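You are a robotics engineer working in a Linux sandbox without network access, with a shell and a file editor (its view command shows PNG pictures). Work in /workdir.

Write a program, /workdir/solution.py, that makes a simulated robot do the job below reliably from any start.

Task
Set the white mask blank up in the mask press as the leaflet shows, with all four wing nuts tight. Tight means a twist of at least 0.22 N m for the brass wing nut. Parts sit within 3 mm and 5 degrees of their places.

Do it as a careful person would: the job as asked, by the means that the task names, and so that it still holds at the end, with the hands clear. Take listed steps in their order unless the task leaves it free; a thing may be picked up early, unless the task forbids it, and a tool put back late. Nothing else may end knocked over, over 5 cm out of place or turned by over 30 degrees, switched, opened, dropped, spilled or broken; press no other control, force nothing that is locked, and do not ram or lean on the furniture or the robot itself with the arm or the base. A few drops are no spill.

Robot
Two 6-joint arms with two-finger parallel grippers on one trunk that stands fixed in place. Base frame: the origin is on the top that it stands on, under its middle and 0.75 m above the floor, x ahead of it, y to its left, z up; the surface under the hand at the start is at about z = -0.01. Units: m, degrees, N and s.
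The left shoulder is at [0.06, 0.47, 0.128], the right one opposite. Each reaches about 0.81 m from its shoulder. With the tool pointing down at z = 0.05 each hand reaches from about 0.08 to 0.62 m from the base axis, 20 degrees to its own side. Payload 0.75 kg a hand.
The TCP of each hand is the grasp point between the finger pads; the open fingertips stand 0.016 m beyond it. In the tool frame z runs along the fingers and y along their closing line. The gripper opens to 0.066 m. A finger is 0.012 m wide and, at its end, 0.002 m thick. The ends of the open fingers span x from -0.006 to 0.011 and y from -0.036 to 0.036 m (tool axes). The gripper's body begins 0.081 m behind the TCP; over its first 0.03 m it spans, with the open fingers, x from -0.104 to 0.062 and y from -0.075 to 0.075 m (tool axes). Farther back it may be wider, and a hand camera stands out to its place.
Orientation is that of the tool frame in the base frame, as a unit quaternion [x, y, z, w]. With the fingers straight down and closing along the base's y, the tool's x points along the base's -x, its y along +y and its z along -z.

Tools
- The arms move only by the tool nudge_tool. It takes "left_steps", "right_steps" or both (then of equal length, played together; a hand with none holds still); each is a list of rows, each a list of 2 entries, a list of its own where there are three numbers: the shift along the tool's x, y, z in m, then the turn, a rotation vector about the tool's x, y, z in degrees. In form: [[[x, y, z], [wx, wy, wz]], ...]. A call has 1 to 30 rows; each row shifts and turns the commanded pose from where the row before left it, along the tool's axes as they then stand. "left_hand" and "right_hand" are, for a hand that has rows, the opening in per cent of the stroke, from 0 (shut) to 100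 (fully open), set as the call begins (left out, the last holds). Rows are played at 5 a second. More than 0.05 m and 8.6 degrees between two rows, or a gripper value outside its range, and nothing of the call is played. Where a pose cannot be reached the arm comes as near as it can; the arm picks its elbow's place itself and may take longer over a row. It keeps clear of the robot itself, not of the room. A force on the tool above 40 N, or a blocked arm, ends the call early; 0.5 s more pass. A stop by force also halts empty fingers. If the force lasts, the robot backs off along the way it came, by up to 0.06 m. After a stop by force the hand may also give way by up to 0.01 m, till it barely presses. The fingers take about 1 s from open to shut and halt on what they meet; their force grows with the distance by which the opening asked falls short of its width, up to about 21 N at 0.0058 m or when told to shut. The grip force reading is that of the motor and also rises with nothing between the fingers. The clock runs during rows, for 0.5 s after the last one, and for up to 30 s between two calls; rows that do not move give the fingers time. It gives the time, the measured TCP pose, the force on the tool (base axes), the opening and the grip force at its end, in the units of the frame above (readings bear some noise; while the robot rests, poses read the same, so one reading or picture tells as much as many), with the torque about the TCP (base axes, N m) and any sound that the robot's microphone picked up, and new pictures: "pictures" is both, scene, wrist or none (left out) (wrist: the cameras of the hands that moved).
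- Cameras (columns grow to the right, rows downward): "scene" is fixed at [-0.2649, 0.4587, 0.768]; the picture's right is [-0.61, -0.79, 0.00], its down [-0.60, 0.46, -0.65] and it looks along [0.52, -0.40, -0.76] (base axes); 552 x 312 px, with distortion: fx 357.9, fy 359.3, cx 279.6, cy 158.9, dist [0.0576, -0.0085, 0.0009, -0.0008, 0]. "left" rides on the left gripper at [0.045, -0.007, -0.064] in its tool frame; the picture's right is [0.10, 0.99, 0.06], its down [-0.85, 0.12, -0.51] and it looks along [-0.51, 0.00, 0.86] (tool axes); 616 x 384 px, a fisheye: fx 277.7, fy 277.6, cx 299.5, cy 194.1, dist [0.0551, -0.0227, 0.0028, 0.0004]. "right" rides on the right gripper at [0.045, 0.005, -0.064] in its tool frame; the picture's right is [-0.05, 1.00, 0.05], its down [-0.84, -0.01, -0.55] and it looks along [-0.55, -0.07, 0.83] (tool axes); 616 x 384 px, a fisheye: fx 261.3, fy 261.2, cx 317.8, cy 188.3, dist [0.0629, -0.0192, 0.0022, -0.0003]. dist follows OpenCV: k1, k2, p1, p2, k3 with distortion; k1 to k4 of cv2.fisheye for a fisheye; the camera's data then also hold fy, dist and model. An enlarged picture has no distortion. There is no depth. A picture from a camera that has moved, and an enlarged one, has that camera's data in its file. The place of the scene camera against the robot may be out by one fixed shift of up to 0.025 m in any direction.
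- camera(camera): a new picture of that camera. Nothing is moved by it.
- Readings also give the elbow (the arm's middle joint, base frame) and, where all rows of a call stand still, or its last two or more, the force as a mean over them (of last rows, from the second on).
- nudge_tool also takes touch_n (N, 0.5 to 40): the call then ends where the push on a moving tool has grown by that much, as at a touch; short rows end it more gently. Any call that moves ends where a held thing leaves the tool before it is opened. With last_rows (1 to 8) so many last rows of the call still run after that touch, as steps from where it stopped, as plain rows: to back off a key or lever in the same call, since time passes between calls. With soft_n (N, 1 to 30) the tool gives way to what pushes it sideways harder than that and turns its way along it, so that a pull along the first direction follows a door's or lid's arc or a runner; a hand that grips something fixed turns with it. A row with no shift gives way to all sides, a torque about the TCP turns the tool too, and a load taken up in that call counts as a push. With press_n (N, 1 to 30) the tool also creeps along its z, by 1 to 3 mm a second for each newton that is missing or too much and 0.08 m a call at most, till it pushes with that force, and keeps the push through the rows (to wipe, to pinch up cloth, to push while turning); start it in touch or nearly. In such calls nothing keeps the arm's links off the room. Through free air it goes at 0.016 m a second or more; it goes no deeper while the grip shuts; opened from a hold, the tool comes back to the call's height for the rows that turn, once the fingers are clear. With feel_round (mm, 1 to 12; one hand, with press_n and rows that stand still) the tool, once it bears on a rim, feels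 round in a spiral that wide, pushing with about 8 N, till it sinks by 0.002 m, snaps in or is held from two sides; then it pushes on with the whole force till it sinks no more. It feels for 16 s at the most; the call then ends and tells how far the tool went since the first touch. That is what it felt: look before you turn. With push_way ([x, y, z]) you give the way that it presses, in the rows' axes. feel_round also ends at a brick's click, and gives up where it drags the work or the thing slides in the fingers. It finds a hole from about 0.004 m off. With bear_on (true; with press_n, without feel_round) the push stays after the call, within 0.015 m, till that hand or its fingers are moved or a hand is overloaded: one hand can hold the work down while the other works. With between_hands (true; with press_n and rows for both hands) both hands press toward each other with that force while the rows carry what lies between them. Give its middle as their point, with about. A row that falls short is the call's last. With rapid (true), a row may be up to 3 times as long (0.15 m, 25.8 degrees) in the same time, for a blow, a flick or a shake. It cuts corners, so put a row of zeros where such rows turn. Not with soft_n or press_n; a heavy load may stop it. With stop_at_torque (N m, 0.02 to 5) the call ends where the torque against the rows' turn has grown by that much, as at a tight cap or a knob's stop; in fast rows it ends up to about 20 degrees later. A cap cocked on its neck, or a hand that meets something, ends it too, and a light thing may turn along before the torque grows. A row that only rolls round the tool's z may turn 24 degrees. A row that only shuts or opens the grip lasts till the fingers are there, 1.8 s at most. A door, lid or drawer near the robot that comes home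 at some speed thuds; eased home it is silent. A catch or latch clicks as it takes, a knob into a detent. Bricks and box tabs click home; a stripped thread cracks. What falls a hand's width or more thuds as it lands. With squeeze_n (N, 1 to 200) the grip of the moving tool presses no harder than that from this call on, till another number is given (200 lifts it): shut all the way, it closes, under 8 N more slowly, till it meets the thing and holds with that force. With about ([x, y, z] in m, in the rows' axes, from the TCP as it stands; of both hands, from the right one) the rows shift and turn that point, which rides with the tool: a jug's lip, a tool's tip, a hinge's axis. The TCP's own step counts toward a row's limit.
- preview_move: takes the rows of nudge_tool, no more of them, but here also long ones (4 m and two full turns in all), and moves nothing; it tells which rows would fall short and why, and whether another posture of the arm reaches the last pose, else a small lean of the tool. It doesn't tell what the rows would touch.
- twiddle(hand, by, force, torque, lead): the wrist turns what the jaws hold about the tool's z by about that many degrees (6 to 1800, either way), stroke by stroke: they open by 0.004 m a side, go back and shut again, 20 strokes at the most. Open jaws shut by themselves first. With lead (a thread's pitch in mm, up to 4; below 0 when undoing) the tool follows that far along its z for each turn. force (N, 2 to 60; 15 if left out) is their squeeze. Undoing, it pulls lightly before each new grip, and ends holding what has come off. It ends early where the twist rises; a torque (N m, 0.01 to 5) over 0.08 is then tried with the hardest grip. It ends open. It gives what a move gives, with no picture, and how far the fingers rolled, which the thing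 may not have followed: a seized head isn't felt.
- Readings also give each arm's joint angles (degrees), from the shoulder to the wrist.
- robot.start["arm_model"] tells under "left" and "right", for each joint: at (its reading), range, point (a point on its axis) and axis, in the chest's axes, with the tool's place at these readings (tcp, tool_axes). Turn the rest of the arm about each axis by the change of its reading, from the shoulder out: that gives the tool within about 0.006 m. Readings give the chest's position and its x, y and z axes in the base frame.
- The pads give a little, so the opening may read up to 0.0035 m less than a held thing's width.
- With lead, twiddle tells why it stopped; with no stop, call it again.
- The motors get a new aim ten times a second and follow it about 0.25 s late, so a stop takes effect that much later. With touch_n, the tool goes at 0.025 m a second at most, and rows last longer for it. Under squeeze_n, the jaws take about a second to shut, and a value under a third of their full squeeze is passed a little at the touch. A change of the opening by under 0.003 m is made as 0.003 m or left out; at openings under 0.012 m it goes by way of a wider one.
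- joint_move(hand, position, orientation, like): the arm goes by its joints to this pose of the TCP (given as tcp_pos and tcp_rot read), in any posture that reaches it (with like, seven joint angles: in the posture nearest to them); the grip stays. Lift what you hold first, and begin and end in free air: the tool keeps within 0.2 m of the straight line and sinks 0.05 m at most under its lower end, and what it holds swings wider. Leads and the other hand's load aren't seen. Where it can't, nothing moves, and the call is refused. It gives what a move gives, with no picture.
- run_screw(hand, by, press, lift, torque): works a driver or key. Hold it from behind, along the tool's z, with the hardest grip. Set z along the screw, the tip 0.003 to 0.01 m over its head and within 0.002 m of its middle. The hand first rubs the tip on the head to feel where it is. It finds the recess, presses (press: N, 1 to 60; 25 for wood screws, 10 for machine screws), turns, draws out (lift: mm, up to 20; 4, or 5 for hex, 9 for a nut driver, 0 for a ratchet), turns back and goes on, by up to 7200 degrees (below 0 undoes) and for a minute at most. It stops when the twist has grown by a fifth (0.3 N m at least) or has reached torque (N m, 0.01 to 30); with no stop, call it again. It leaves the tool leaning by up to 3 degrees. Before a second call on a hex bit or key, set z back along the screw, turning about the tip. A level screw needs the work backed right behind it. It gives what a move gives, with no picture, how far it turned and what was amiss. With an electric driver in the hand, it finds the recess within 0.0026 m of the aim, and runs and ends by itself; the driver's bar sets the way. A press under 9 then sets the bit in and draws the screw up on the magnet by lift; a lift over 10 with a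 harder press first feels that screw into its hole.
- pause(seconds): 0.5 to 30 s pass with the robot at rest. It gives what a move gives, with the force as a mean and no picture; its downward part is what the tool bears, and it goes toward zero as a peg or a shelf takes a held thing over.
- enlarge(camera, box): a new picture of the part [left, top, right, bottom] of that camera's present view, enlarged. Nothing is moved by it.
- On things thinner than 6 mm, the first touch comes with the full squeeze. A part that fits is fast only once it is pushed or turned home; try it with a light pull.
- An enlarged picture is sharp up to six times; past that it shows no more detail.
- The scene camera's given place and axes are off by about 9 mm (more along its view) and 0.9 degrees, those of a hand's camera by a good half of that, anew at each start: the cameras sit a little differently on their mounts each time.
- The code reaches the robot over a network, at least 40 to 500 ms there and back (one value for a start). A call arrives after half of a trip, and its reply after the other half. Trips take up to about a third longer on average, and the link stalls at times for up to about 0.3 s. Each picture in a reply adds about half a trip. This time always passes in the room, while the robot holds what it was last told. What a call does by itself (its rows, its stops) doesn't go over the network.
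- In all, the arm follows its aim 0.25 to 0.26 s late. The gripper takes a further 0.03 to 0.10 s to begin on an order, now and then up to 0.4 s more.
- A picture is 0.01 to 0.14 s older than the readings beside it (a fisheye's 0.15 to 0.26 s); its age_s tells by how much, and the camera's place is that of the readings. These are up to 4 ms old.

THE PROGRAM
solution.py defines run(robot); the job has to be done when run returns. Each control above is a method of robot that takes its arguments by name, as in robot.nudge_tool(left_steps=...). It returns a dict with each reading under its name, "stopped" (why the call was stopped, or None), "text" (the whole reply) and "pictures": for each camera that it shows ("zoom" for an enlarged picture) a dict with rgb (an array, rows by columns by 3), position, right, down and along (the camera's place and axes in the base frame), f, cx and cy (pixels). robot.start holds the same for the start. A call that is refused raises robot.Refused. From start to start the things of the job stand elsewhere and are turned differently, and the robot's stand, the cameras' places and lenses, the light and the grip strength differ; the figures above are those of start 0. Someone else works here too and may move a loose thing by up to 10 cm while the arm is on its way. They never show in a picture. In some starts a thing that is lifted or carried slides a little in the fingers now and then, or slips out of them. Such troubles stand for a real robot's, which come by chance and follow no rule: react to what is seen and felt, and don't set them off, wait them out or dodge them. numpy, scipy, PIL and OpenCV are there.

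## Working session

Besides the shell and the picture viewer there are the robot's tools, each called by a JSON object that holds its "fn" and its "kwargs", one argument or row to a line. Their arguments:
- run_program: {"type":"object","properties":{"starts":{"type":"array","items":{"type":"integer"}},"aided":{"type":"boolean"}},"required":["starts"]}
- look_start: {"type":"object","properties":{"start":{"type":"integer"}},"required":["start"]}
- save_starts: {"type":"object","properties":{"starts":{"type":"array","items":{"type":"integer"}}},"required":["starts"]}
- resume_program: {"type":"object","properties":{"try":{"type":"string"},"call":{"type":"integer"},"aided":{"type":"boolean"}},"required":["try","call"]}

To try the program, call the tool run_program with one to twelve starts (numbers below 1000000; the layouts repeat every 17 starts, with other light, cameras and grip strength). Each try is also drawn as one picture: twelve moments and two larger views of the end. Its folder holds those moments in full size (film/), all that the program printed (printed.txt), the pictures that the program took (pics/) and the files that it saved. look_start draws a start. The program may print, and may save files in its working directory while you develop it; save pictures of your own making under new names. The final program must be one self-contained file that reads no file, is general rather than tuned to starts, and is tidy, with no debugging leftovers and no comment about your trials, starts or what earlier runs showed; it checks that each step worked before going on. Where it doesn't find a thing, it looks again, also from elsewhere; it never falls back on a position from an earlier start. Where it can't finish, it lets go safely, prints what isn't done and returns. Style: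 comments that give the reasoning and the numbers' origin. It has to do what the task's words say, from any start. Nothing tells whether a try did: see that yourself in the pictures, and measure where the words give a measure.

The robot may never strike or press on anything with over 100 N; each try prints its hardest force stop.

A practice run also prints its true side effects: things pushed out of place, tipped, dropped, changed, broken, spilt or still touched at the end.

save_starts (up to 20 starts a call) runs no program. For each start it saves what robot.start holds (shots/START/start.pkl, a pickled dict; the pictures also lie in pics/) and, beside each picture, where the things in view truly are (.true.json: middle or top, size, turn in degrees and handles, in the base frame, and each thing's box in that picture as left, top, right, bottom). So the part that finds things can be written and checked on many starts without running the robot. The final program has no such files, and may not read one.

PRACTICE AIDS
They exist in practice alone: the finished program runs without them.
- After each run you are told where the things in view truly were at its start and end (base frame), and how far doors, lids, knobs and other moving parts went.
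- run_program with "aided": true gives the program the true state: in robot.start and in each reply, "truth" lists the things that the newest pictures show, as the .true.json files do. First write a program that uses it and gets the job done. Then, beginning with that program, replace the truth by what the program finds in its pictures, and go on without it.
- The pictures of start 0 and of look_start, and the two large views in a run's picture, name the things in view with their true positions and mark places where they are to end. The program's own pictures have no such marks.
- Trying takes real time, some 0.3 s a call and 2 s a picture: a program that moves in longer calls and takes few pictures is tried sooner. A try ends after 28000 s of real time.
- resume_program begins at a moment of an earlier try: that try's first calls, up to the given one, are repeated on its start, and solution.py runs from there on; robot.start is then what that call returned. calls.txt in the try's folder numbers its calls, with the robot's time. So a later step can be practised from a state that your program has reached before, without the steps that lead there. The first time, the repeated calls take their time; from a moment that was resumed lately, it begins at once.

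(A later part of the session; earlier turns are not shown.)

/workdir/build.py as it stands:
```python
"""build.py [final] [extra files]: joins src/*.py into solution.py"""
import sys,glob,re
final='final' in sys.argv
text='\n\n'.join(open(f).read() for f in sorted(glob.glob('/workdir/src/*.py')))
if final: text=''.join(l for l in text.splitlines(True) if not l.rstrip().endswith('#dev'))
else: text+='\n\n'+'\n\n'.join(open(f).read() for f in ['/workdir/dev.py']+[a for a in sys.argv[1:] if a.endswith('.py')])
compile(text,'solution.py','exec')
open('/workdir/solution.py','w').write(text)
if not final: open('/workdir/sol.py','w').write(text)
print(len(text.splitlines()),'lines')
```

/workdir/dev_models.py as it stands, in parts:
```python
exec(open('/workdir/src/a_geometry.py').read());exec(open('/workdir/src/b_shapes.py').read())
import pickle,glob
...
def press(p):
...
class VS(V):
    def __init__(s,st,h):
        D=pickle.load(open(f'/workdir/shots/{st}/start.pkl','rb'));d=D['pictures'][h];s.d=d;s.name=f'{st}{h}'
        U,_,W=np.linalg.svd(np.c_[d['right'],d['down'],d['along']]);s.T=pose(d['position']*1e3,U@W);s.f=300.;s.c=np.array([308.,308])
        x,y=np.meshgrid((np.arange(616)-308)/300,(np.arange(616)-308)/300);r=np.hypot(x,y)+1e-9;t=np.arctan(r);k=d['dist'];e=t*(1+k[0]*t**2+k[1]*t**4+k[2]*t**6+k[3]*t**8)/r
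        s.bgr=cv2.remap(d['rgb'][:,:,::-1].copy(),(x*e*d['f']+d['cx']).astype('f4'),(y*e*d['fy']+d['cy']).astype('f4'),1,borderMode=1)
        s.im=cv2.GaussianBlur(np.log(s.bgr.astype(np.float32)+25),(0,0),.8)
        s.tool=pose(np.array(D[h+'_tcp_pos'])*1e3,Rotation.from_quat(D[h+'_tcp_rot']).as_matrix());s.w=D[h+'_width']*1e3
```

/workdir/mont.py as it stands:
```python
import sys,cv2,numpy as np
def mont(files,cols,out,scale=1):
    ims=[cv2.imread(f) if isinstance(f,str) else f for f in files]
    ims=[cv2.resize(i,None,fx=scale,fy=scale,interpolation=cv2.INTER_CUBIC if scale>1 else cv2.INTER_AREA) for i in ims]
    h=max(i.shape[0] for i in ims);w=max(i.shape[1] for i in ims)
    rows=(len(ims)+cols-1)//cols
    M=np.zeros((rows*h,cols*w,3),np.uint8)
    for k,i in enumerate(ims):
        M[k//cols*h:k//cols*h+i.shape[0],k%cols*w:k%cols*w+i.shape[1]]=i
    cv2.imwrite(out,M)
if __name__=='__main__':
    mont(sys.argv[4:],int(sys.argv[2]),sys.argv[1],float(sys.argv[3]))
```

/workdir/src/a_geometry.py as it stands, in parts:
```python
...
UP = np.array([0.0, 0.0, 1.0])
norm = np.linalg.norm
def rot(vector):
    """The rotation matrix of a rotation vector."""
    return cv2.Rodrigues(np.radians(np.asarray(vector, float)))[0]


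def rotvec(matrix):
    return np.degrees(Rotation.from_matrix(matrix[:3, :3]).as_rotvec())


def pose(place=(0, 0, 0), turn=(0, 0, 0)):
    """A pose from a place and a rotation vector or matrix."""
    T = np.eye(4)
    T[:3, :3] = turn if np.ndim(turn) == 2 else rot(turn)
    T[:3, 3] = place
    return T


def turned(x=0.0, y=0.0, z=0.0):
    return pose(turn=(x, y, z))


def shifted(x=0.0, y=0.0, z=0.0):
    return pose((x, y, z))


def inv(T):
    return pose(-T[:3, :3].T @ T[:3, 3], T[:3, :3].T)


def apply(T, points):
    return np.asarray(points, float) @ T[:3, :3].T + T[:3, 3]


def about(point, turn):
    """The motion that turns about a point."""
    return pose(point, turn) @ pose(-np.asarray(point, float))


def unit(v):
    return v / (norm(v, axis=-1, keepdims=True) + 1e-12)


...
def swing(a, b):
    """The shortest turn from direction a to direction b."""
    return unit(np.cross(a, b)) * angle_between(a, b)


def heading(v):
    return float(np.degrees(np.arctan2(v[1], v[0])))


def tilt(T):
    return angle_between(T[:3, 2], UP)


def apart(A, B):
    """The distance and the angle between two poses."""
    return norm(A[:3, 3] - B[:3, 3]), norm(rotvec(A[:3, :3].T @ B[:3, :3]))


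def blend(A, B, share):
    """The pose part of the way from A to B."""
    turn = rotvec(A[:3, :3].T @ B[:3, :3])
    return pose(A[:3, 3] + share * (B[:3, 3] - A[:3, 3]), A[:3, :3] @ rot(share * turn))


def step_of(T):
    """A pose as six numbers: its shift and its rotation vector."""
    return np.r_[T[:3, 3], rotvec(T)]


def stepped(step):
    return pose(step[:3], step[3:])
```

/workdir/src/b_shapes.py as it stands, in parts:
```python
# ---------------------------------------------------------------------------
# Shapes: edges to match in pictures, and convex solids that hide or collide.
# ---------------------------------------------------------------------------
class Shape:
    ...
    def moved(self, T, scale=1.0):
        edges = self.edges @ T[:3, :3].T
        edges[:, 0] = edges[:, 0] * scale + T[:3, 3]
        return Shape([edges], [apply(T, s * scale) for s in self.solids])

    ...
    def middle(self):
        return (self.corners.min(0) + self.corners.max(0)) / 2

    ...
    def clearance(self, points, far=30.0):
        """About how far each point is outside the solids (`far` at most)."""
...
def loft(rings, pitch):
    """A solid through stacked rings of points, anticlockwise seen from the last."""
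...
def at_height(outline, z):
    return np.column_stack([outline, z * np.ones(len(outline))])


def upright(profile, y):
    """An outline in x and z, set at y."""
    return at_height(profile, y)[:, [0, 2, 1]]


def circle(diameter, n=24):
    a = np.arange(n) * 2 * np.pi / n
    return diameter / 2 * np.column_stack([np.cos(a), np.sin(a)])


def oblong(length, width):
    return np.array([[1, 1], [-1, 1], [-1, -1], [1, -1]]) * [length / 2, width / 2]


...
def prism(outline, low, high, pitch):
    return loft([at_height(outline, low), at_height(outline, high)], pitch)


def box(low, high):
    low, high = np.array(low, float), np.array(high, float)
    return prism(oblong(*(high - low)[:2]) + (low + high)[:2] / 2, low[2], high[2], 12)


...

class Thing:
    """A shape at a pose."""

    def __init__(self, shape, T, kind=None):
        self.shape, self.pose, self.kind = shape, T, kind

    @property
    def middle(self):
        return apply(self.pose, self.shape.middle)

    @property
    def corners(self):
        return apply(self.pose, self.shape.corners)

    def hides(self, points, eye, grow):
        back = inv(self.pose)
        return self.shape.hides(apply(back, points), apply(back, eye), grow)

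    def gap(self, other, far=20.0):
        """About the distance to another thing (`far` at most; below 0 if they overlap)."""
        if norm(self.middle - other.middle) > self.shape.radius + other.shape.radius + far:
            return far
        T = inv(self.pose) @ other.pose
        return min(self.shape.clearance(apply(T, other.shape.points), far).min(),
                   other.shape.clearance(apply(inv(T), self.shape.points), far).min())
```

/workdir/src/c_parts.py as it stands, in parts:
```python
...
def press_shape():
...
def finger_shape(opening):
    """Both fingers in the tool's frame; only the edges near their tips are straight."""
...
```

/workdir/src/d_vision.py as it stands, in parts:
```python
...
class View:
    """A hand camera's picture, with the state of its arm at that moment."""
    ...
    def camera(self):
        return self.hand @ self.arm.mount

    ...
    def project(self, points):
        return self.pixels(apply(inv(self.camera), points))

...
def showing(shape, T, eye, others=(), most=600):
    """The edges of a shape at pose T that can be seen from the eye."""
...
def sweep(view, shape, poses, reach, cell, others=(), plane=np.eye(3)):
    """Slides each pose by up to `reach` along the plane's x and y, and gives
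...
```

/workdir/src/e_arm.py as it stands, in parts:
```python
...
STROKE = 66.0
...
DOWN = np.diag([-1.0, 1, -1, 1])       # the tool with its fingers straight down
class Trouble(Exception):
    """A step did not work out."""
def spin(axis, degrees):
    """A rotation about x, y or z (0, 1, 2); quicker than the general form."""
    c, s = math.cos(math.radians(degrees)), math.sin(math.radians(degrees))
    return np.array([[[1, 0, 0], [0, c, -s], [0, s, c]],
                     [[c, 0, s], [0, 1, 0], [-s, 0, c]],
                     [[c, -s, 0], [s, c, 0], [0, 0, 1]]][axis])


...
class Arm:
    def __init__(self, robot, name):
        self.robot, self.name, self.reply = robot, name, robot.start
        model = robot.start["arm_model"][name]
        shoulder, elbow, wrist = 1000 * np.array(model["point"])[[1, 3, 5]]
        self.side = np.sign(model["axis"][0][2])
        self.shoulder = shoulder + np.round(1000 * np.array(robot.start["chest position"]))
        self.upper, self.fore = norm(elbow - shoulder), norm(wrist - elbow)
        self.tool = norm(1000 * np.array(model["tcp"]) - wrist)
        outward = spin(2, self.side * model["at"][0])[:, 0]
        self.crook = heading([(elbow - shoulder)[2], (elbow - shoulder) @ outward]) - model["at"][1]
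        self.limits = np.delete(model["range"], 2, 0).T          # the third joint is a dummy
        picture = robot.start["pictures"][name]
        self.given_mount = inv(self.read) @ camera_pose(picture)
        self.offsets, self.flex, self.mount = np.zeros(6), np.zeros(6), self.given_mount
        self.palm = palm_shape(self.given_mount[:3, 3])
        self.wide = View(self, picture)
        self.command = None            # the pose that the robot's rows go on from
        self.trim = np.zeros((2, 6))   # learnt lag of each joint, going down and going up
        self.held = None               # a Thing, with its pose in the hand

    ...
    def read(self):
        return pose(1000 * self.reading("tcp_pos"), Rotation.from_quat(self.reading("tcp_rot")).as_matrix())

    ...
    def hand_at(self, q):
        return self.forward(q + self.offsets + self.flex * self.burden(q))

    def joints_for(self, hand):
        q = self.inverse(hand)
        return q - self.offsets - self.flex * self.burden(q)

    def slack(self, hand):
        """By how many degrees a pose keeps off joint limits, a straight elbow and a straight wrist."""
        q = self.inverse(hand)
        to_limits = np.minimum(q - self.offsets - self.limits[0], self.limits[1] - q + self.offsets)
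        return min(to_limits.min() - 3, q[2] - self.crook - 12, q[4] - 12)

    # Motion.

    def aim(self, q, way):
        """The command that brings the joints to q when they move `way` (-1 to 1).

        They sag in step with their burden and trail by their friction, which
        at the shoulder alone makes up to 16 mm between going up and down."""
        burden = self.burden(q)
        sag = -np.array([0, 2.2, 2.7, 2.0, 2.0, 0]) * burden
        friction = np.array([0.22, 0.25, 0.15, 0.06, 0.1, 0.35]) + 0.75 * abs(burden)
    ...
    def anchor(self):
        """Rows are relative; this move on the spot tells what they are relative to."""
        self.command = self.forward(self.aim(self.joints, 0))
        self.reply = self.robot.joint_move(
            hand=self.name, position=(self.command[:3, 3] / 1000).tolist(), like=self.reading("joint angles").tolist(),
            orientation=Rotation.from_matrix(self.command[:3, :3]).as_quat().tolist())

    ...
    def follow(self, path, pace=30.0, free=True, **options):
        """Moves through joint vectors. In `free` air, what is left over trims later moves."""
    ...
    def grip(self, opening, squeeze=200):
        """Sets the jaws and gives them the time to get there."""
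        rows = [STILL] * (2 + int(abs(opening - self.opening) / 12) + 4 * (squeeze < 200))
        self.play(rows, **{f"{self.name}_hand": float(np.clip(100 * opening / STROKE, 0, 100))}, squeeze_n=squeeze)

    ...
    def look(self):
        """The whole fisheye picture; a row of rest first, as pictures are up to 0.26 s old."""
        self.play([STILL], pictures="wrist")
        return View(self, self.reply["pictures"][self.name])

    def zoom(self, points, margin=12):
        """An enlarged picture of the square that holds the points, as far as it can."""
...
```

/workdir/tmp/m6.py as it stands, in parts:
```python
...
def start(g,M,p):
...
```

```bash
cd /workdir && python3 - <<'E'
s=open('src/a_geometry.py').read()
s=s.replace('''    return np.degrees(Rotation.from_matrix(matrix[:3, :3]).as_rotvec())
''','''    skew = np.array([matrix[2, 1] - matrix[1, 2], matrix[0, 2] - matrix[2, 0], matrix[1, 0] - matrix[0, 1]])
    angle = heading([np.trace(matrix[:3, :3]) - 1, norm(skew)])
    return angle * unit(skew) if angle < 170 else Rotation.from_matrix(matrix[:3, :3]).as_rotvec(degrees=True)
''')
s=s.replace("    return float(np.degrees(np.arctan2(v[1], v[0])))","    return math.degrees(math.atan2(v[1], v[0]))")
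open('src/a_geometry.py','w').write(s)
s=open('src/b_shapes.py').read()
a=s.index("class Thing:")
s=s[:a]+'''class Thing:
    """A shape at a pose."""

    def __init__(self, shape, T, kind=None):
        self.shape, self.kind = shape, kind
        self.put(T)

    def put(self, T):
        self.pose, self.back = T, inv(T)
        self.middle, self.corners = apply(T, self.shape.middle), apply(T, self.shape.corners)
        self.low, self.high = self.corners.min(0), self.corners.max(0)

    def hides(self, points, eye, grow):
        return self.shape.hides(apply(self.back, points), apply(self.back, eye), grow)

    def gap(self, others, far=25.0):
        """About the distance to the nearest of other things (`far` at most; below 0 if they overlap)."""
        for other in others:
            if np.maximum(self.low - other.high, other.low - self.high).max() < far:
                T = self.back @ other.pose
                far = min(self.shape.clearance(apply(T, other.shape.points), far).min(),
                          other.shape.clearance(apply(inv(T), self.shape.points), far).min())
        return far
'''
open('src/b_shapes.py','w').write(s)
E
cat > src/f_calibration.py <<'E'
# ---------------------------------------------------------------------------
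# Calibration. The hands are degrees off their readings, and the fits have
# under 1 mm to spare. Pictures of the fingers and of the press give the joint
# offsets, the cameras' mounts, the parts' scale and the press's pose together.
# ---------------------------------------------------------------------------

class Calibration:
    # Expected errors of one arm: joint offsets, bending under its own weight, camera mount.
    ARM_SPREAD = [1, 1, 1, 2, 2, 4] + [0.01, 0.7, 0.7, 3, 3, 0.01] + [5, 5, 9, 0.5, 0.5, 0.5]

    def __init__(self, arms):
        self.arms, self.sightings = arms, []
        self.first_guess = np.eye(4)
        self.mean = np.zeros(43)       # both arms, the scale in per cent, the press
        self.covariance = np.diag(np.square(2 * self.ARM_SPREAD + [4] + [40, 40, 25, 1, 1, 10]))
        self.use(self.mean)

    def use(self, state):
        self.state = state
        for arm, (offsets, flex, mount) in zip(self.arms, state[:36].reshape(2, 3, 6)):
            arm.offsets, arm.flex, arm.mount = offsets, flex, arm.given_mount @ stepped(mount)
        self.scale, self.press = 1 + state[36] / 100, self.first_guess @ stepped(state[37:])

    def add(self, view, fit, scale=None):
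        """Takes in a fit of the press's model at some scale, or else of the fingers."""
        covariance = np.linalg.inv(fit.information + np.diag([0.01] * 3 + [0.1] * 3))
        seen = inv(view.camera) @ fit.pose @ stepped(covariance @ fit.pull)
        if scale is None:
            covariance += np.diag(np.square([0.3, 0.15, 0.4, 0.5, 0.5, 0.3]))
        else:                          # the camera strays from the arm's model by 0.15 mm and 0.05 degrees
            lever = np.vstack([np.radians(np.cross(inv(seen)[:3, 3], np.eye(3))).T, np.eye(3)])
            covariance += np.diag([0.15 ** 2] * 3 + [0] * 3) + 0.05 ** 2 * lever @ lever.T
        self.sightings.append((view.arm, view.joints, scale, inv(seen), np.linalg.cholesky(np.linalg.inv(covariance)).T))
        self.solve()

    def misfits(self, state):
        self.use(state)
        misfits = []
        for arm, joints, scale, back, weight in self.sightings:
            expected = inv(arm.mount)
            if scale is not None:      # a model that is too large is seen too far away
                expected = expected @ inv(arm.hand_at(joints)) @ self.press
                expected[:3, 3] *= scale / self.scale
            misfits.append(weight @ step_of(back @ expected))
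        return np.array(misfits)

    def solve(self):
        """Gauss-Newton steps; a sighting that stays far off the rest loses its weight."""
        state, prior = self.state, np.linalg.inv(self.covariance)
        for _ in range(2):
            misfit = self.misfits(state).ravel()
            slope = np.array([self.misfits(state + 0.01 * e).ravel() - misfit for e in np.eye(len(state))]).T / 0.01
            trust = np.ones(len(misfit))
            for _ in range(6):
                self.information = prior + slope.T * trust @ slope
                step = -np.linalg.solve(self.information, prior @ (state - self.mean) + slope.T @ (trust * misfit))
                self.strain = norm((misfit + slope @ step).reshape(-1, 6), axis=1)
                trust = np.repeat(1 / (1 + (self.strain / 5) ** 2), 6)
            state = state + step
        self.use(state)

    def loosen(self, moved_to=None):
        """The press stands loose and may have been pushed: keep the arms' calibration, doubt its pose."""
        if self.sightings:
            self.covariance = np.linalg.inv(self.information)
        self.covariance[37:, 37:] += np.diag(np.square([3, 3, 0.3, 0.1, 0.1, 1.5]))
        self.first_guess = self.press if moved_to is None else moved_to
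        self.mean, self.sightings = np.r_[self.state[:37], np.zeros(6)], []
        self.use(self.mean)
E
cat > src/g_scene.py <<'E'
# ---------------------------------------------------------------------------
# The scene: what stands where, how to look at it and how to move through it.
# ---------------------------------------------------------------------------

def spun(T, middle, angles):
    """A pose turned about the upright through its middle by each of the angles."""
    return [about(apply(T, middle), (0, 0, angle)) @ T for angle in angles]


def facing(direction):
    """Axes whose z runs along a direction."""
    return rot(swing(UP * np.sign(direction[2]), direction))


class Scene:
    def __init__(self, robot):
        self.arms = [Arm(robot, name) for name in ("left", "right")]
        self.calibration = Calibration(self.arms)
        self.scale = 1.0
        # Until the press is found, a block as tall as its studs stands in for all that is on the table.
        self.unknown = [Thing(box((90, -520, 0), (700, 520, 125)), np.eye(4))]
        self.leaflet = Thing(loft([upright(np.array([(440, 0), (700, 0), (700, 280), (540, 280)]), y)
                                   for y in (450, -450)], 40), np.eye(4))
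        self.fixtures = [Thing(prism(circle(96, 12), -15, 25, 12) + prism(circle(70, 12), 25, 500, 25), np.eye(4))]
        self.fixtures += [Thing(box((-200, -102, -15), (102, 102, 20)) + box((-200, -75, 20), (75, 75, 190)),
                                shifted(*arm.shoulder[:2])) for arm in self.arms]
        self.press = Thing(press_shape(), shifted(270))
        self.loose, self.fitted = [], []

    # Moving.

    def obstacles(self, *but):
        things = [self.press, *self.fitted, *self.loose, self.leaflet, *self.fixtures, *self.unknown]
        return [thing for thing in things if thing not in but]

    def room(self, arm, hand, far=25.0):
        """How far the hand, as it is now, and its load would keep from everything."""
        things = self.obstacles()
        for shape in (finger_shape(round(arm.opening)), arm.palm):
            far = Thing(shape, hand).gap(things, far)
        return Thing(arm.held.shape, hand @ arm.held.pose).gap(things, far) if arm.held else far

    def route(self, arm, goal):
        """The lowest way, straight or over the top, that draws clear of things as it leaves its ends."""
        ends = arm.hand, goal
        rooms = [self.room(arm, end) for end in ends]
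        for height in (0, 110, 150, 190, 230, 270):
            tops = [arm.raised(end, height) for end in ends]
            corners = [arm.joints_for(blend(ends[0], tops[0], share)) for share in (0, 0.5, 1)]
            corners += [arm.joints_for(blend(tops[1], ends[1], share)) for share in (0, 0.5, 1)]
            path = [b for a, b in zip(corners, corners[1:]) if abs(b - a).max() > 0.01] or corners[-1:]
            hands = (arm.hand_at(q) for a, b in zip(corners[:1] + path, path)
                     for q in np.linspace(a, b, 2 + int(norm((b - a) / (2.5, 2.5, 3, 7, 7, 15))))[1:])
            for hand in hands:
                need = min(18, *(room - 3 + 0.15 * apart(hand, end)[0] for room, end in zip(rooms, ends)))
                if self.room(arm, hand, need + 1) < need or arm.slack(hand) < -2.5:
                    break
            else:
                return path
        raise Trouble(f"the {arm.name} arm has no clear way")

    def travel(self, arm, goal):
        """Only one arm works at a time; the other waits at its side of the table."""
        for other in self.arms:
            if other is not arm:
                self.park(other)
        arm.follow(self.route(arm, goal), pace=25 if arm.held else 40)

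    def park(self, arm):
        if apart(arm.hand, arm.home)[0] > 40:
            arm.follow(self.route(arm, arm.home), pace=40)

    def viewpoint(self, arm, target, distance, roll=None, lean=0, side=0):
        """A clear hand pose that shows the target just over the fingertips.

        `lean` tips the fingers away from the shoulder, `side` across that, and `roll` is about them."""
        outward = heading(target - arm.shoulder)
        roll = arm.side * arm.joints[5] if roll is None else roll
        spot = arm.mount[:3, 3] + distance * spin(1, -14)[:, 2]
        changes = itertools.product((0, 10, 20, 30, 45, -10, -20), (0, 45, -45, 90, -90, 135, -135, 180), (0, 30, 60))
        for tip, turn, back in sorted(changes, key=lambda c: abs(c[0]) + abs(c[1]) / 8 + c[2] / 2):
            hand = (pose(target, spin(2, outward) @ spin(1, -lean - tip) @ spin(0, side)) @ DOWN
                    @ turned(z=roll + turn) @ pose(-spot - back * UP))
            if arm.slack(hand) > 6 and self.room(arm, hand) > 20:
                return hand
        raise Trouble(f"the {arm.name} arm has no place to look from")

    # Calibrating.

    def see_fingers(self, arm):
        view = arm.zoom(apply(arm.hand, finger_shape(arm.opening).edges[:, 0]), 30)
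        fingers, sight = view.fingers, view.camera[:3, 2]
        depths = [pose(sight * depth) @ fingers.pose for depth in range(-20, 21, 2)]
        fits = [Fit([view], fingers.shape, T, 1.5, (5, 5, 5, 0.7, 0.7, 0.7))
                for _, T in sweep(view, fingers.shape, depths, 15, 0.5, plane=facing(sight))[:3]]
        fit = max(fits, key=lambda fit: fit.score)
        show('fingers', view, fingers.shape, fit)  #dev
        if fit.score > 0.4:
            self.calibration.add(view, fit)
        return fit.score > 0.4

    def find_press(self, view, middle, reach, heights):
        """The best fit of the press, turned any way, within reach of a point."""
        shape = self.press.shape
        poses = [pose((*middle[:2], z), (0, 0, yaw)) for z in heights for yaw in range(0, 180, 4)]
        T = sweep(view, shape, poses, reach, 3.0, self.fitted)[0][1]
        T = sweep(view, shape, spun(T, shape.middle, range(-4, 5)), 10, 1.5, self.fitted)[0][1]
        fits = [Fit([view], shape, T @ twin, 5, (10, 10, 15, 3, 3, 3), self.fitted) for twin in (np.eye(4), HALF_TURN)]
        note('find_press', [f.score for f in fits])  #dev
        return max(fits, key=lambda fit: fit.score)

    def calibrate(self):
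        for arm in self.arms:
            arm.anchor()
            self.park(arm)
        for arm in self.arms:
            seen = 0
            for opening, x in itertools.product((50, 14, 32), (220,)):
                pass
            for opening, x in ((16, 240), (50, 240), (30, 180), (60, 330), (20, 330)):
                if seen < 2:
                    self.travel(arm, shifted(x, 0.9 * arm.shoulder[1], 200) @ DOWN @ turned(y=20))
                    arm.grip(opening)
                    seen += self.see_fingers(arm)
            arm.grip(STROKE)
            if not seen:
                raise Trouble(f"the {arm.name} camera does not show its fingers")
        for y, arm in itertools.product((0, 150, -150), self.arms[::-1]):
            spot = np.array([270.0, y, 30])
            self.travel(arm, self.viewpoint(arm, spot, 340, 0))
            view = arm.look()
            fit = self.find_press(view, spot, 150, (-25, 0, 25))
            show('first', view, self.press.shape, fit)  #dev
            if fit.score > 0.5:
                break
        else:
            raise Trouble("the press was not found")
        self.press.put(fit.pose)
        self.calibration.first_guess = pose(fit.pose[:3, 3], (0, 0, heading(fit.pose[:3, 0])))
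        # Roll, lean, side and distance all vary, so that every joint's offset shows.
        stations = [(0, 5, 0, 330), (-70, 10, -20, 260), (-150, 25, 10, 300), (-30, 40, 0, 230),
                    (70, 15, 22, 290), (150, 0, -10, 240), (40, 0, 0, 190)]
        for arm in self.arms[::-1]:
            good = 0
            for roll, lean, side, distance in stations:
                self.travel(arm, self.viewpoint(arm, self.press.middle, distance, roll, lean, side))
                view, shape = arm.zoom(self.press.corners), self.press.shape
                doubt = 8 if good < 3 else 2
                T = sweep(view, shape, spun(self.press.pose, shape.middle, range(-doubt, doubt + 1)), 6 * doubt, 2.0)[0][1]
                fit = Fit([view], shape, Fit([view], shape, T, 6, (10, 10, 10, 3, 3, 3)).pose, 2, (10, 10, 10, 3, 3, 3))
                show('calib', view, shape, fit)  #dev
                if fit.score > 0.5:
                    good += 1
                    self.calibration.add(view, fit, self.scale)
                    self.press.put(self.calibration.press)
            if good < 4:
                raise Trouble(f"the {arm.name} arm could not be calibrated")
        self.scale = self.calibration.scale
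        self.press = Thing(self.press.shape.moved(np.eye(4), self.scale), self.calibration.press)
        report_calibration(self)  #dev
E
python3 - <<'E'
s=open('/workdir/src/g_scene.py').read()
s=s.replace('''            for opening, x in itertools.product((50, 14, 32), (220,)):
                pass
''','')
open('/workdir/src/g_scene.py','w').write(s)
s=open('/workdir/src/e_arm.py').read()
s=s.replace('''    # Motion.
''','''    def raised(self, hand, height):
        """A pose lifted to at least this height, and drawn in as far as that takes."""
        if height <= hand[2, 3]:
            return hand
        hand = shifted(z=height - hand[2, 3]) @ hand
        wrist = apply(hand, (0, 0, -self.tool)) - self.shoulder
        excess = norm(wrist[:2]) - math.sqrt((0.98 * (self.upper + self.fore)) ** 2 - wrist[2] ** 2)
        return shifted(*-max(excess, 0) * unit(wrist[:2])) @ hand

    # Motion.
''')
s=s.replace("        self.wide = View(self, picture)\n","        self.wide = View(self, picture)\n        self.home = shifted(280, self.shoulder[1], 220) @ DOWN\n")
open('/workdir/src/e_arm.py','w').write(s)
E
cat > dev.py <<'E'
# ---- development aids (never in the final file) ----
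import pickle, time, os, traceback
np.set_printoptions(precision=2, suppress=True, linewidth=220)
STOPS = []; NV = [0]; T0 = time.time(); LOG = [None]; TRUTH = {}; SAVE = [True]; CALLS = [0]
def fmt(a):
    if isinstance(a, float): return f'{a:.2f}'
    if isinstance(a, (list, tuple)): return '[' + ' '.join(fmt(x) for x in a) + ']'
    return str(a)
def note(*a):
    line = f'{time.time()-T0:4.0f}s c{CALLS[0]} ' + ' '.join(fmt(x) for x in a)
    if not SAVE[0]: return print(line) if SAVE[0] is not None else None
    if LOG[0] is None: LOG[0] = open('log.txt', 'w', buffering=1)
    LOG[0].write(line + '\n')
def ps(T): return f'{T[:3,3].round(1)} yaw {heading(T[:3,0]):.1f} tilt {tilt(T):.1f}'
def overlay(view, shape, T, others=(), im=None, col=(0, 255, 0)):
    im = view.rgb[:, :, ::-1].copy() if im is None else im
    f = view.fingers
    E = showing(shape, T, view.camera[:3, 3], list(others) + ([] if f.shape is shape else [f]))
    for p in view.project(apply(T, E[:, 0])).clip(-999, 1999): cv2.circle(im, tuple(int(x * 16) for x in p), 14, col, -1, cv2.LINE_AA, 4)
    return im
def show(tag, view, shape, fit, others=()):
    note(f'v{view.n} {tag} {view.arm.name[0]} score {fit.score:.2f} n {fit.count}', ps(fit.pose))
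    if SAVE[0]: cv2.imwrite(f'o{view.n:03d}_{tag}.jpg', overlay(view, shape, fit.pose, others))
_vinit = View.__init__
def vinit(self, arm, picture):
    _vinit(self, arm, picture); self.n = NV[0]; NV[0] += 1
    if SAVE[0]:
        d = {k: v for k, v in picture.items() if k != 'rgb'}
        d['jpg'] = cv2.imencode('.jpg', picture['rgb'][:, :, ::-1], [cv2.IMWRITE_JPEG_QUALITY, 97, cv2.IMWRITE_JPEG_SAMPLING_FACTOR, cv2.IMWRITE_JPEG_SAMPLING_FACTOR_444])[1]
        pickle.dump((d, arm.name, {k: v for k, v in arm.reply.items() if k != 'pictures'}, arm.offsets, arm.flex, arm.mount), open(f'v{self.n:03d}.pkl', 'wb'))
View.__init__ = vinit
def report_calibration(scene):
    c = scene.calibration
    for a, x in zip(scene.arms, c.state[:36].reshape(2, 3, 6)): note('CAL', a.name, *x)
    note('CAL scale', f'{c.scale:.4f}', ps(c.press), 'strain', c.strain.round(1))
    if SAVE[0]: pickle.dump((c.state, c.first_guess, c.information, [(s[0].name, *s[1:]) for s in c.sightings]), open('cal.pkl', 'wb'))
class Spy:
    def __init__(s, robot):
        s._r = robot; s.start = robot.start; s.Refused = robot.Refused
        st = dict(robot.start); st['pictures'] = {k: v for k, v in st['pictures'].items() if k != 'scene'}
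        pickle.dump(st, open('start.pkl', 'wb'))
    def __getattr__(s, name):
        def call(**k):
            r = getattr(s._r, name)(**k); CALLS[0] += 1
            if 'sound' in r['text'].lower() or 'heard' in r['text'].lower(): note('SOUND', [l for l in r['text'].split('\n') if 'sound' in l.lower() or 'heard' in l.lower()])
            return r
        return call
def devrun(fn):
    def run(robot):
        try: fn(Spy(robot))
        except Exception: note(traceback.format_exc()); print(traceback.format_exc()[-900:])
        pickle.dump(STOPS, open('stops.pkl', 'wb')); note('END cpu', time.process_time())
    return run
if 'run' in globals(): run = devrun(run)
E
cat > exp/x1.py <<'E'
def x1(robot):
    s = Scene(robot); s.calibrate()
    for arm in s.arms:
        sg = np.sign(arm.shoulder[1]); done = set()
        for x, y in ((400, 120), (160, 120), (160, 360), (400, 360)):
            spot = np.array([x, sg * y, 0.])
            s.travel(arm, s.viewpoint(arm, spot, 320, heading(spot - arm.shoulder)))
            v = arm.look(); note('survey', v.n, ps(arm.hand))
            for t in arm.reply.get('truth') or []:
                c = np.array(t['centre']) * 1e3
                if max(t['size']) < .175 and abs(c[0] - x) < 121 and abs(c[1] - sg * y) < 150 and tuple(c) not in done:
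                    done.add(tuple(c)); z = arm.zoom(c + at_height(oblong(1, 1), 0) * max(t['size']) * 1e3); note('part', z.n, t['name'], c, t['yaw'], t['tilt'])
run = devrun(x1)
E
python3 build.py exp/x1.py
```

```text
1113 lines
```

{"fn": "run_program", "kwargs": {
  "starts": [6],
  "aided": true
}}

```text
start 6: the program ran to its end; ended at 117 s after 68 calls; force stops 0; side effects: none; picture: runs/009_start6/film.png
truly, at the start (base frame, m): mask press middle [0.292, -0.064, 0.066], turned -93.0 degrees; red eye block middle [0.237, 0.118, 0.035], turned 135.0 degrees; red eye block middle [0.134, -0.039, 0.009], turned -103.0 degrees; white mask blank middle [0.354, 0.194, 0.031], turned 88.0 degrees; wooden top mould middle [0.366, -0.307, 0.045], turned 99.0 degrees; blue clamp bar middle [0.256, -0.349, 0.014], turned -178.0 degrees; blue clamp bar middle [0.212, -0.336, 0.014], turned -178.0 degrees; black collar middle [0.17, -0.154, 0.009], turned 75.0 degrees; black collar middle [0.154, 0.318, 0.005], turned 127.0 degrees; black collar middle [0.213, 0.345, 0.005], turned -146.0 degrees; black collar middle [0.231, 0.285, 0.013], turned 34.0 degrees; brass wing nut middle [0.439, 0.192, 0.01], turned -83.0 degrees; brass wing nut middle [0.239, 0.192, 0.019], turned 166.0 degrees; brass wing nut middle [0.363, 0.335, 0.01], turned 143.0 degrees; brass wing nut middle [0.158, -0.236, 0.007], turned -88.0 degrees; press project board middle [0.301, -0.062, 0.004], turned -88.0 degrees
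truly, at the end (base frame, m): mask press middle [0.292, -0.064, 0.066], turned -93.0 degrees; red eye block middle [0.237, 0.118, 0.035], turned 135.0 degrees; red eye block middle [0.134, -0.039, 0.009], turned -103.0 degrees; white mask blank middle [0.354, 0.194, 0.031], turned 88.0 degrees; wooden top mould middle [0.366, -0.307, 0.045], turned 99.0 degrees; blue clamp bar middle [0.256, -0.349, 0.014], turned -178.0 degrees; blue clamp bar middle [0.212, -0.336, 0.014], turned -178.0 degrees; black collar middle [0.17, -0.154, 0.009], turned 75.0 degrees; black collar middle [0.154, 0.318, 0.005], turned 127.0 degrees; black collar middle [0.213, 0.345, 0.005], turned -146.0 degrees; black collar middle [0.231, 0.285, 0.013], turned 34.0 degrees; brass wing nut middle [0.439, 0.192, 0.01], turned -83.0 degrees; brass wing nut middle [0.239, 0.192, 0.019], turned 166.0 degrees; brass wing nut middle [0.363, 0.335, 0.01], turned 143.0 degrees; brass wing nut middle [0.158, -0.236, 0.007], turned -88.0 degrees; press project board middle [0.301, -0.062, 0.004], turned -88.0 degrees
Traceback (most recent call last):
  File "solution.py", line 1094, in run
    try: fn(Spy(robot))
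         ~~^^^^^^^^^^^^
  File "solution.py", line 1102, in x1
    s = Scene(robot); s.calibrate()
                      ~~~~~~~~~~~^^
  File "solution.py", line 1039, in calibrate
    raise Trouble(f"the {arm.name} arm could not be calibrated")
<run_path>.Trouble: the left arm could not be calibrated
```

```bash
cd /workdir && cat $(ls -d runs/* | tail -1)/log.txt | cut -c1-200
```

```text
   9s c8 v2 fingers l score 0.91 n 221 [240.4 426.7 211.6] yaw 178.3 tilt 160.7
  14s c12 v3 fingers l score 0.87 n 186 [239.7 422.7 199.6] yaw -179.2 tilt 159.5
  20s c18 v4 fingers r score 0.95 n 176 [ 240.1 -424.   197.7] yaw -178.6 tilt 160.7
  24s c22 v5 fingers r score 0.84 n 182 [ 239.  -423.1  202.1] yaw -179.7 tilt 160.0
  28s c25 find_press [0.76 0.84]
  28s c25 v6 first r score 0.84 n 440 [296.7 -59.8  23.5] yaw -92.7 tilt 2.4
  30s c28 v7 calib r score 0.90 n 535 [299.1 -60.4  25.3] yaw -92.8 tilt 2.1
  33s c31 v8 calib r score 0.92 n 543 [282.8 -60.6  18. ] yaw -92.4 tilt 0.1
  35s c34 v9 calib r score 0.89 n 530 [286.5 -71.   21.8] yaw -92.9 tilt 0.6
  38s c37 v10 calib r score 0.90 n 430 [284.8 -71.5  20.4] yaw -92.9 tilt 0.7
  40s c40 v11 calib r score 0.92 n 482 [287.  -68.3  26. ] yaw -92.9 tilt 0.7
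  43s c43 v12 calib r score 0.40 n 437 [286.9 -64.4  19.5] yaw -94.3 tilt 0.1
  46s c46 v13 calib r score 0.62 n 394 [286.3 -65.4  19.6] yaw -92.8 tilt 1.3
  51s c50 v14 calib l score 0.36 n 555 [276.3 -70.5  18.1] yaw -93.0 tilt 0.6
  53s c53 v15 calib l score 0.36 n 463 [284.3 -68.8  17.2] yaw -93.5 tilt 1.3
  56s c56 v16 calib l score 0.45 n 575 [265.5 -70.6  19.6] yaw -93.7 tilt 3.8
  59s c59 v17 calib l score 0.31 n 516 [294.5 -62.4  15.5] yaw -90.1 tilt 0.8
  62s c62 v18 calib l score 0.55 n 544 [274.5 -70.4  20. ] yaw -93.9 tilt 2.8
  65s c65 v19 calib l score 0.47 n 502 [289.4 -63.5   8.8] yaw -93.0 tilt 1.2
  68s c68 v20 calib l score 0.32 n 388 [293.  -61.9   7. ] yaw -93.4 tilt 2.6
  68s c68 Traceback (most recent call last):
  File "solution.py", line 1094, in run
    try: fn(Spy(robot))
         ~~^^^^^^^^^^^^
  File "solution.py", line 1102, in x1
    s = Scene(robot); s.calibrate()
                      ~~~~~~~~~~~^^
  File "solution.py", line 1039, in calibrate
    raise Trouble(f"the {arm.name} arm could not be calibrated")
<run_path>.Trouble: the left arm could not be calibrated

  68s c68 END cpu 9.42
```

```bash
cd /workdir && wc -l src/*.py | tail -9 && python3 - <<'E'
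s=open('/workdir/src/g_scene.py').read()
s=s.replace('''                    self.press.put(self.calibration.press)
            if good < 4:
                raise Trouble(f"the {arm.name} arm could not be calibrated")
        self.scale = self.calibration.scale
        self.press = Thing(self.press.shape.moved(np.eye(4), self.scale), self.calibration.press)
''','''                    self.scale = self.calibration.scale
                    self.press = Thing(press_shape().moved(np.eye(4), self.scale), self.calibration.press)
            if good < 4:
                raise Trouble(f"the {arm.name} arm could not be calibrated")
''')
open('/workdir/src/g_scene.py','w').write(s)
E
python3 build.py exp/x1.py
```

```text
   99 src/a_geometry.py
  168 src/b_shapes.py
  106 src/c_parts.py
  206 src/d_vision.py
  224 src/e_arm.py
   69 src/f_calibration.py
  158 src/g_scene.py
 1030 total
1112 lines
```

{"fn": "run_program", "kwargs": {
  "starts": [6,0],
  "aided": true
}}

```text
start 6: the program ran to its end; ended at 164 s after 109 calls; force stops 0; side effects: none; picture: runs/010_start6/film.png
truly, at the start (base frame, m): mask press middle [0.292, -0.064, 0.066], turned -93.0 degrees; red eye block middle [0.237, 0.118, 0.035], turned 135.0 degrees; red eye block middle [0.134, -0.039, 0.009], turned -103.0 degrees; white mask blank middle [0.354, 0.194, 0.031], turned 88.0 degrees; wooden top mould middle [0.366, -0.307, 0.045], turned 99.0 degrees; blue clamp bar middle [0.256, -0.349, 0.014], turned -178.0 degrees; blue clamp bar middle [0.212, -0.336, 0.014], turned -178.0 degrees; black collar middle [0.17, -0.154, 0.009], turned 75.0 degrees; black collar middle [0.154, 0.318, 0.005], turned 127.0 degrees; black collar middle [0.213, 0.345, 0.005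], turned -146.0 degrees; black collar middle [0.231, 0.285, 0.013], turned 34.0 degrees; brass wing nut middle [0.439, 0.192, 0.01], turned -83.0 degrees; brass wing nut middle [0.239, 0.192, 0.019], turned 166.0 degrees; brass wing nut middle [0.363, 0.335, 0.01], turned 143.0 degrees; brass wing nut middle [0.158, -0.236, 0.007], turned -88.0 degrees; press project board middle [0.301, -0.062, 0.004], turned -88.0 degrees
truly, at the end (base frame, m): mask press middle [0.292, -0.064, 0.066], turned -93.0 degrees; red eye block middle [0.237, 0.118, 0.035], turned 135.0 degrees; red eye block middle [0.134, -0.039, 0.009], turned -103.0 degrees; white mask blank middle [0.354, 0.194, 0.031], turned 88.0 degrees; wooden top mould middle [0.366, -0.307, 0.045], turned 99.0 degrees; blue clamp bar middle [0.256, -0.349, 0.014], turned -178.0 degrees; blue clamp bar middle [0.212, -0.336, 0.014], turned -178.0 degrees; black collar middle [0.17, -0.154, 0.009], turned 75.0 degrees; black collar middle [0.154, 0.318, 0.005], turned 127.0 degrees; black collar middle [0.213, 0.345, 0.005], turned -146.0 degrees; black collar middle [0.231, 0.285, 0.013], turned 34.0 degrees; brass wing nut middle [0.439, 0.192, 0.01], turned -83.0 degrees; brass wing nut middle [0.239, 0.192, 0.019], turned 166.0 degrees; brass wing nut middle [0.363, 0.335, 0.01], turned 143.0 degrees; brass wing nut middle [0.158, -0.236, 0.007], turned -88.0 degrees; press leaflet middle [0.577, -0.075, 0.132], turned -93.0 degrees

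start 0: the program ran to its end; ended at 134 s after 109 calls; force stops 0; side effects: none; picture: runs/010_start0/film.png
truly, at the start (base frame, m): mask press middle [0.257, 0.002, 0.054], turned 178.0 degrees; red eye block middle [0.222, 0.169, 0.024], turned 154.0 degrees; red eye block middle [0.201, 0.378, 0.016], turned 141.0 degrees; white mask blank middle [0.357, 0.313, 0.017], turned -105.0 degrees; wooden top mould middle [0.388, -0.271, 0.034], turned 96.0 degrees; blue clamp bar middle [0.307, -0.32, 0.004], turned -168.0 degrees; blue clamp bar middle [0.244, -0.371, 0.004], turned 4.0 degrees; black collar middle [0.198, 0.207, 0.003], turned -37.0 degrees; black collar middle [0.138, 0.21, -0.005], turned -84.0 degrees; black collar middle [0.125, 0.338, -0.001], turned 96.0 degrees; black collar middle [0.159, 0.318, 0.003], turned -149.0 degrees; brass wing nut middle [0.173, 0.125, 0.009], turned 59.0 degrees; brass wing nut middle [0.245, 0.243, 0.009], turned 140.0 degrees; brass wing nut middle [0.23, 0.348, 0.009], turned -26.0 degrees; brass wing nut middle [0.181, -0.207, 0.0], turned -62.0 degrees; press project board middle [0.306, -0.025, -0.006], turned -84.0 degrees
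truly, at the end (base frame, m): mask press middle [0.257, 0.002, 0.054], turned 178.0 degrees; red eye block middle [0.222, 0.169, 0.024], turned 154.0 degrees; red eye block middle [0.201, 0.378, 0.016], turned 141.0 degrees; white mask blank middle [0.357, 0.313, 0.017], turned -105.0 degrees; wooden top mould middle [0.388, -0.271, 0.034], turned 96.0 degrees; blue clamp bar middle [0.307, -0.32, 0.004], turned -168.0 degrees; blue clamp bar middle [0.244, -0.371, 0.004], turned 4.0 degrees; black collar middle [0.198, 0.207, 0.003], turned -37.0 degrees; black collar middle [0.138, 0.21, -0.005], turned -84.0 degrees; black collar middle [0.125, 0.338, -0.001], turned 96.0 degrees; black collar middle [0.159, 0.318, 0.003], turned -149.0 degrees; brass wing nut middle [0.173, 0.125, 0.009], turned 59.0 degrees; brass wing nut middle [0.245, 0.243, 0.009], turned 140.0 degrees; brass wing nut middle [0.23, 0.348, 0.009], turned -26.0 degrees; brass wing nut middle [0.181, -0.207, 0.0], turned -62.0 degrees; press project board middle [0.306, -0.025, -0.006], turned -84.0 degrees
```

```bash
cd /workdir; for d in $(ls -d runs/* | tail -2); do grep -v "part\|survey" $d/log.txt | cut -c1-200; done
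```

```text
   7s c8 v2 fingers l score 0.82 n 209 [240.7 422.2 187. ] yaw 179.6 tilt 160.5
  10s c12 v3 fingers l score 0.96 n 180 [240.1 423.4 200.9] yaw 179.4 tilt 159.9
  16s c18 v4 fingers r score 0.72 n 222 [ 244.8 -421.2  195.4] yaw -180.0 tilt 160.0
  20s c22 v5 fingers r score 0.85 n 221 [ 239.9 -423.2  199. ] yaw -180.0 tilt 160.6
  24s c25 find_press [0.82 0.75]
  24s c25 v6 first r score 0.82 n 574 [252.    0.2   1.9] yaw 176.0 tilt 1.5
  26s c28 v7 calib r score 0.83 n 596 [251.4  -1.1   2.7] yaw 176.2 tilt 1.4
  29s c31 v8 calib r score 0.87 n 503 [260.5   1.4   4.5] yaw 176.2 tilt 0.8
  32s c34 v9 calib r score 0.88 n 549 [260.4   6.3   0.1] yaw 177.6 tilt 0.7
  35s c37 v10 calib r score 0.87 n 484 [258.2   0.2  -1.9] yaw 177.4 tilt 0.6
  38s c40 v11 calib r score 0.86 n 575 [258.3   0.6  -2.2] yaw 177.4 tilt 0.7
  41s c43 v12 calib r score 0.92 n 522 [258.5   1.   -1.5] yaw 177.4 tilt 0.6
  44s c46 v13 calib r score 0.90 n 435 [258.8   0.5  -1.3] yaw 177.3 tilt 0.6
  48s c50 v14 calib l score 0.89 n 595 [275.3  21.6   0.5] yaw 178.4 tilt 3.8
  51s c53 v15 calib l score 0.92 n 508 [259.7  -0.5   2.2] yaw 177.3 tilt 0.6
  53s c56 v16 calib l score 0.87 n 569 [259.5   2.4  -1. ] yaw 177.6 tilt 0.9
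  55s c59 v17 calib l score 0.91 n 500 [260.    1.2   0.9] yaw 177.5 tilt 0.2
  58s c62 v18 calib l score 0.92 n 510 [259.5   1.1  -0.1] yaw 177.4 tilt 0.6
  61s c65 v19 calib l score 0.90 n 496 [260.7   0.3   1.1] yaw 177.4 tilt 0.3
  64s c68 v20 calib l score 0.94 n 422 [260.    0.3   0.8] yaw 177.4 tilt 0.4
  64s c68 CAL left [-1.03 -0.35  0.5   3.47 -1.5  -0.76] [ 0.    0.47 -0.29  0.39 -1.82  0.  ] [  1.43   2.55 -11.67   0.05  -0.15  -0.45]
  64s c68 CAL right [-0.08  0.17  0.39 -0.98 -0.79 -1.66] [ 0.    0.05 -0.02 -1.08 -0.62  0.  ] [-2.98 -4.56 -6.28  0.13 -0.1   0.39]
  64s c68 CAL scale 0.9964 [260.1   0.3   0.8] yaw 177.4 tilt 0.4 strain [2.8 1.9 1.1 1.7 1.  2.1 0.9 2.1 1.1 1.5 2.1 2.2 1.3 2.4 3.5 1.3 2.2 1.2]
  92s c109 END cpu 8.14
   8s c8 v2 fingers l score 0.91 n 221 [240.3 427.2 211.7] yaw 178.2 tilt 160.4
  12s c12 v3 fingers l score 0.87 n 186 [239.7 422.1 199.5] yaw -179.3 tilt 159.5
  18s c18 v4 fingers r score 0.95 n 176 [ 239.5 -424.1  196.5] yaw -178.6 tilt 160.4
  22s c22 v5 fingers r score 0.84 n 182 [ 238.7 -423.   202.5] yaw -179.7 tilt 159.8
  26s c25 find_press [0.75 0.84]
  26s c25 v6 first r score 0.84 n 440 [296.7 -59.7  23.6] yaw -92.7 tilt 2.3
  29s c28 v7 calib r score 0.90 n 532 [299.1 -60.4  25.6] yaw -92.8 tilt 2.1
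  32s c31 v8 calib r score 0.92 n 540 [283.4 -60.4  18.3] yaw -92.4 tilt 0.1
  34s c34 v9 calib r score 0.89 n 527 [284.9 -64.8   9.5] yaw -92.9 tilt 0.6
  37s c37 v10 calib r score 0.91 n 437 [287.9 -63.6  11.7] yaw -93.0 tilt 0.6
  41s c40 v11 calib r score 0.92 n 483 [288.1 -63.   11.8] yaw -93.0 tilt 0.6
  44s c43 v12 calib r score 0.92 n 428 [288.1 -63.5  11.7] yaw -93.0 tilt 0.6
  47s c46 v13 calib r score 0.92 n 402 [287.7 -63.2  11.7] yaw -92.9 tilt 0.6
  52s c50 v14 calib l score 0.83 n 551 [274.  -76.3  19.7] yaw -93.2 tilt 3.8
  54s c53 v15 calib l score 0.88 n 481 [291.8 -65.3   8.8] yaw -93.8 tilt 0.4
  58s c56 v16 calib l score 0.85 n 571 [281.7 -72.7  10. ] yaw -94.7 tilt 2.1
  62s c59 v17 calib l score 0.83 n 493 [288.2 -65.2   9. ] yaw -93.9 tilt 0.3
  65s c62 v18 calib l score 0.81 n 517 [289.3 -67.8  11. ] yaw -93.9 tilt 0.8
  68s c65 v19 calib l score 0.90 n 465 [289.2 -65.8   9. ] yaw -93.7 tilt 0.6
  71s c68 v20 calib l score 0.91 n 385 [287.3 -66.8  10. ] yaw -93.8 tilt 0.7
  72s c68 CAL left [ 1.52  1.18 -0.11 -3.92  0.36 -0.09] [ 0.   -0.75  0.16 -2.12  0.61  0.  ] [-3.82 -3.16 11.82 -0.03 -0.02 -0.66]
  72s c68 CAL right [-0.44 -0.45 -0.13  1.1   1.8   1.02] [0.   0.62 0.07 4.92 0.49 0.  ] [ 1.94  1.54 -0.04  0.67 -0.44  0.78]
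  72s c68 CAL scale 1.0454 [287.1 -66.6  10. ] yaw -93.7 tilt 0.6 strain [4.6 2.5 2.6 2.4 2.4 4.5 1.8 6.7 2.6 4.  2.8 4.2 2.5 3.5 3.4 5.1 3.7 2.7]
 103s c109 END cpu 8.75
```

```bash
cd /workdir && cat > exp/x2.py <<'E'
def x2(robot):
    s = Scene(robot); s.calibrate(); c = s.calibration; rng = np.random.default_rng(0); ways = []
    c.solve = lambda: None
    for arm in s.arms:
        for k in range(22):
            G = s.viewpoint(arm, s.press.middle + rng.uniform(-40, 40, 3) * [1, 1, 0], rng.uniform(190, 330), 150 * np.sin(k * .7), rng.uniform(-10, 50), rng.uniform(-30, 30))
            s.travel(arm, G)
            for j in range(2):
                if j: arm.follow([arm.joints - 1.5 * STOPS[-1][4]])
                view, shape = arm.zoom(s.press.corners), s.press.shape
                fit = Fit([view], shape, Fit([view], shape, s.press.pose, 6, (10, 10, 10, 3, 3, 3)).pose, 2, (10, 10, 10, 3, 3, 3))
                show('calib', view, shape, fit)
                if fit.score > .7: c.add(view, fit, s.scale); ways.append(STOPS[-1][4])
    pickle.dump((c.state, c.first_guess, [(x[0].name, *x[1:]) for x in c.sightings], ways), open('cal2.pkl', 'wb'))
run = devrun(x2)
E
python3 build.py exp/x2.py
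cat > off.py <<'E'
"""offline helpers"""
from sol import *
import sol,glob,json,sys
from mont import mont
SAVE[0]=False
class Fake:
    Refused=RuntimeError
    def __init__(s,d): s.start=pickle.load(open(d+'/start.pkl','rb'))
def rundir(k):
    g=sorted(glob.glob(f'/workdir/runs/{k}'));return g[-1]
def scene(d):
    s=Scene(Fake(d));s.d=d
    if os.path.exists(d+'/cal.pkl'):
        st,fg,_,_=pickle.load(open(d+'/cal.pkl','rb'));c=s.calibration;c.first_guess=fg;c.use(st);s.scale=c.scale
        s.press=Thing(press_shape().moved(np.eye(4),s.scale),c.press)
    return s
def view(s,n,cal=True):
    d,name,reply,o,f,m=pickle.load(open(f'{s.d}/v{n:03d}.pkl','rb'));a=s.arms[name=='right'];a.reply=reply
    if cal: a.offsets,a.flex,a.mount=o,f,m
    d['rgb']=cv2.imdecode(d['jpg'],1)[:,:,::-1].copy();v=View(a,d);v.n=n;v.truth=reply.get('truth');return v
E
```

```text
1114 lines
```

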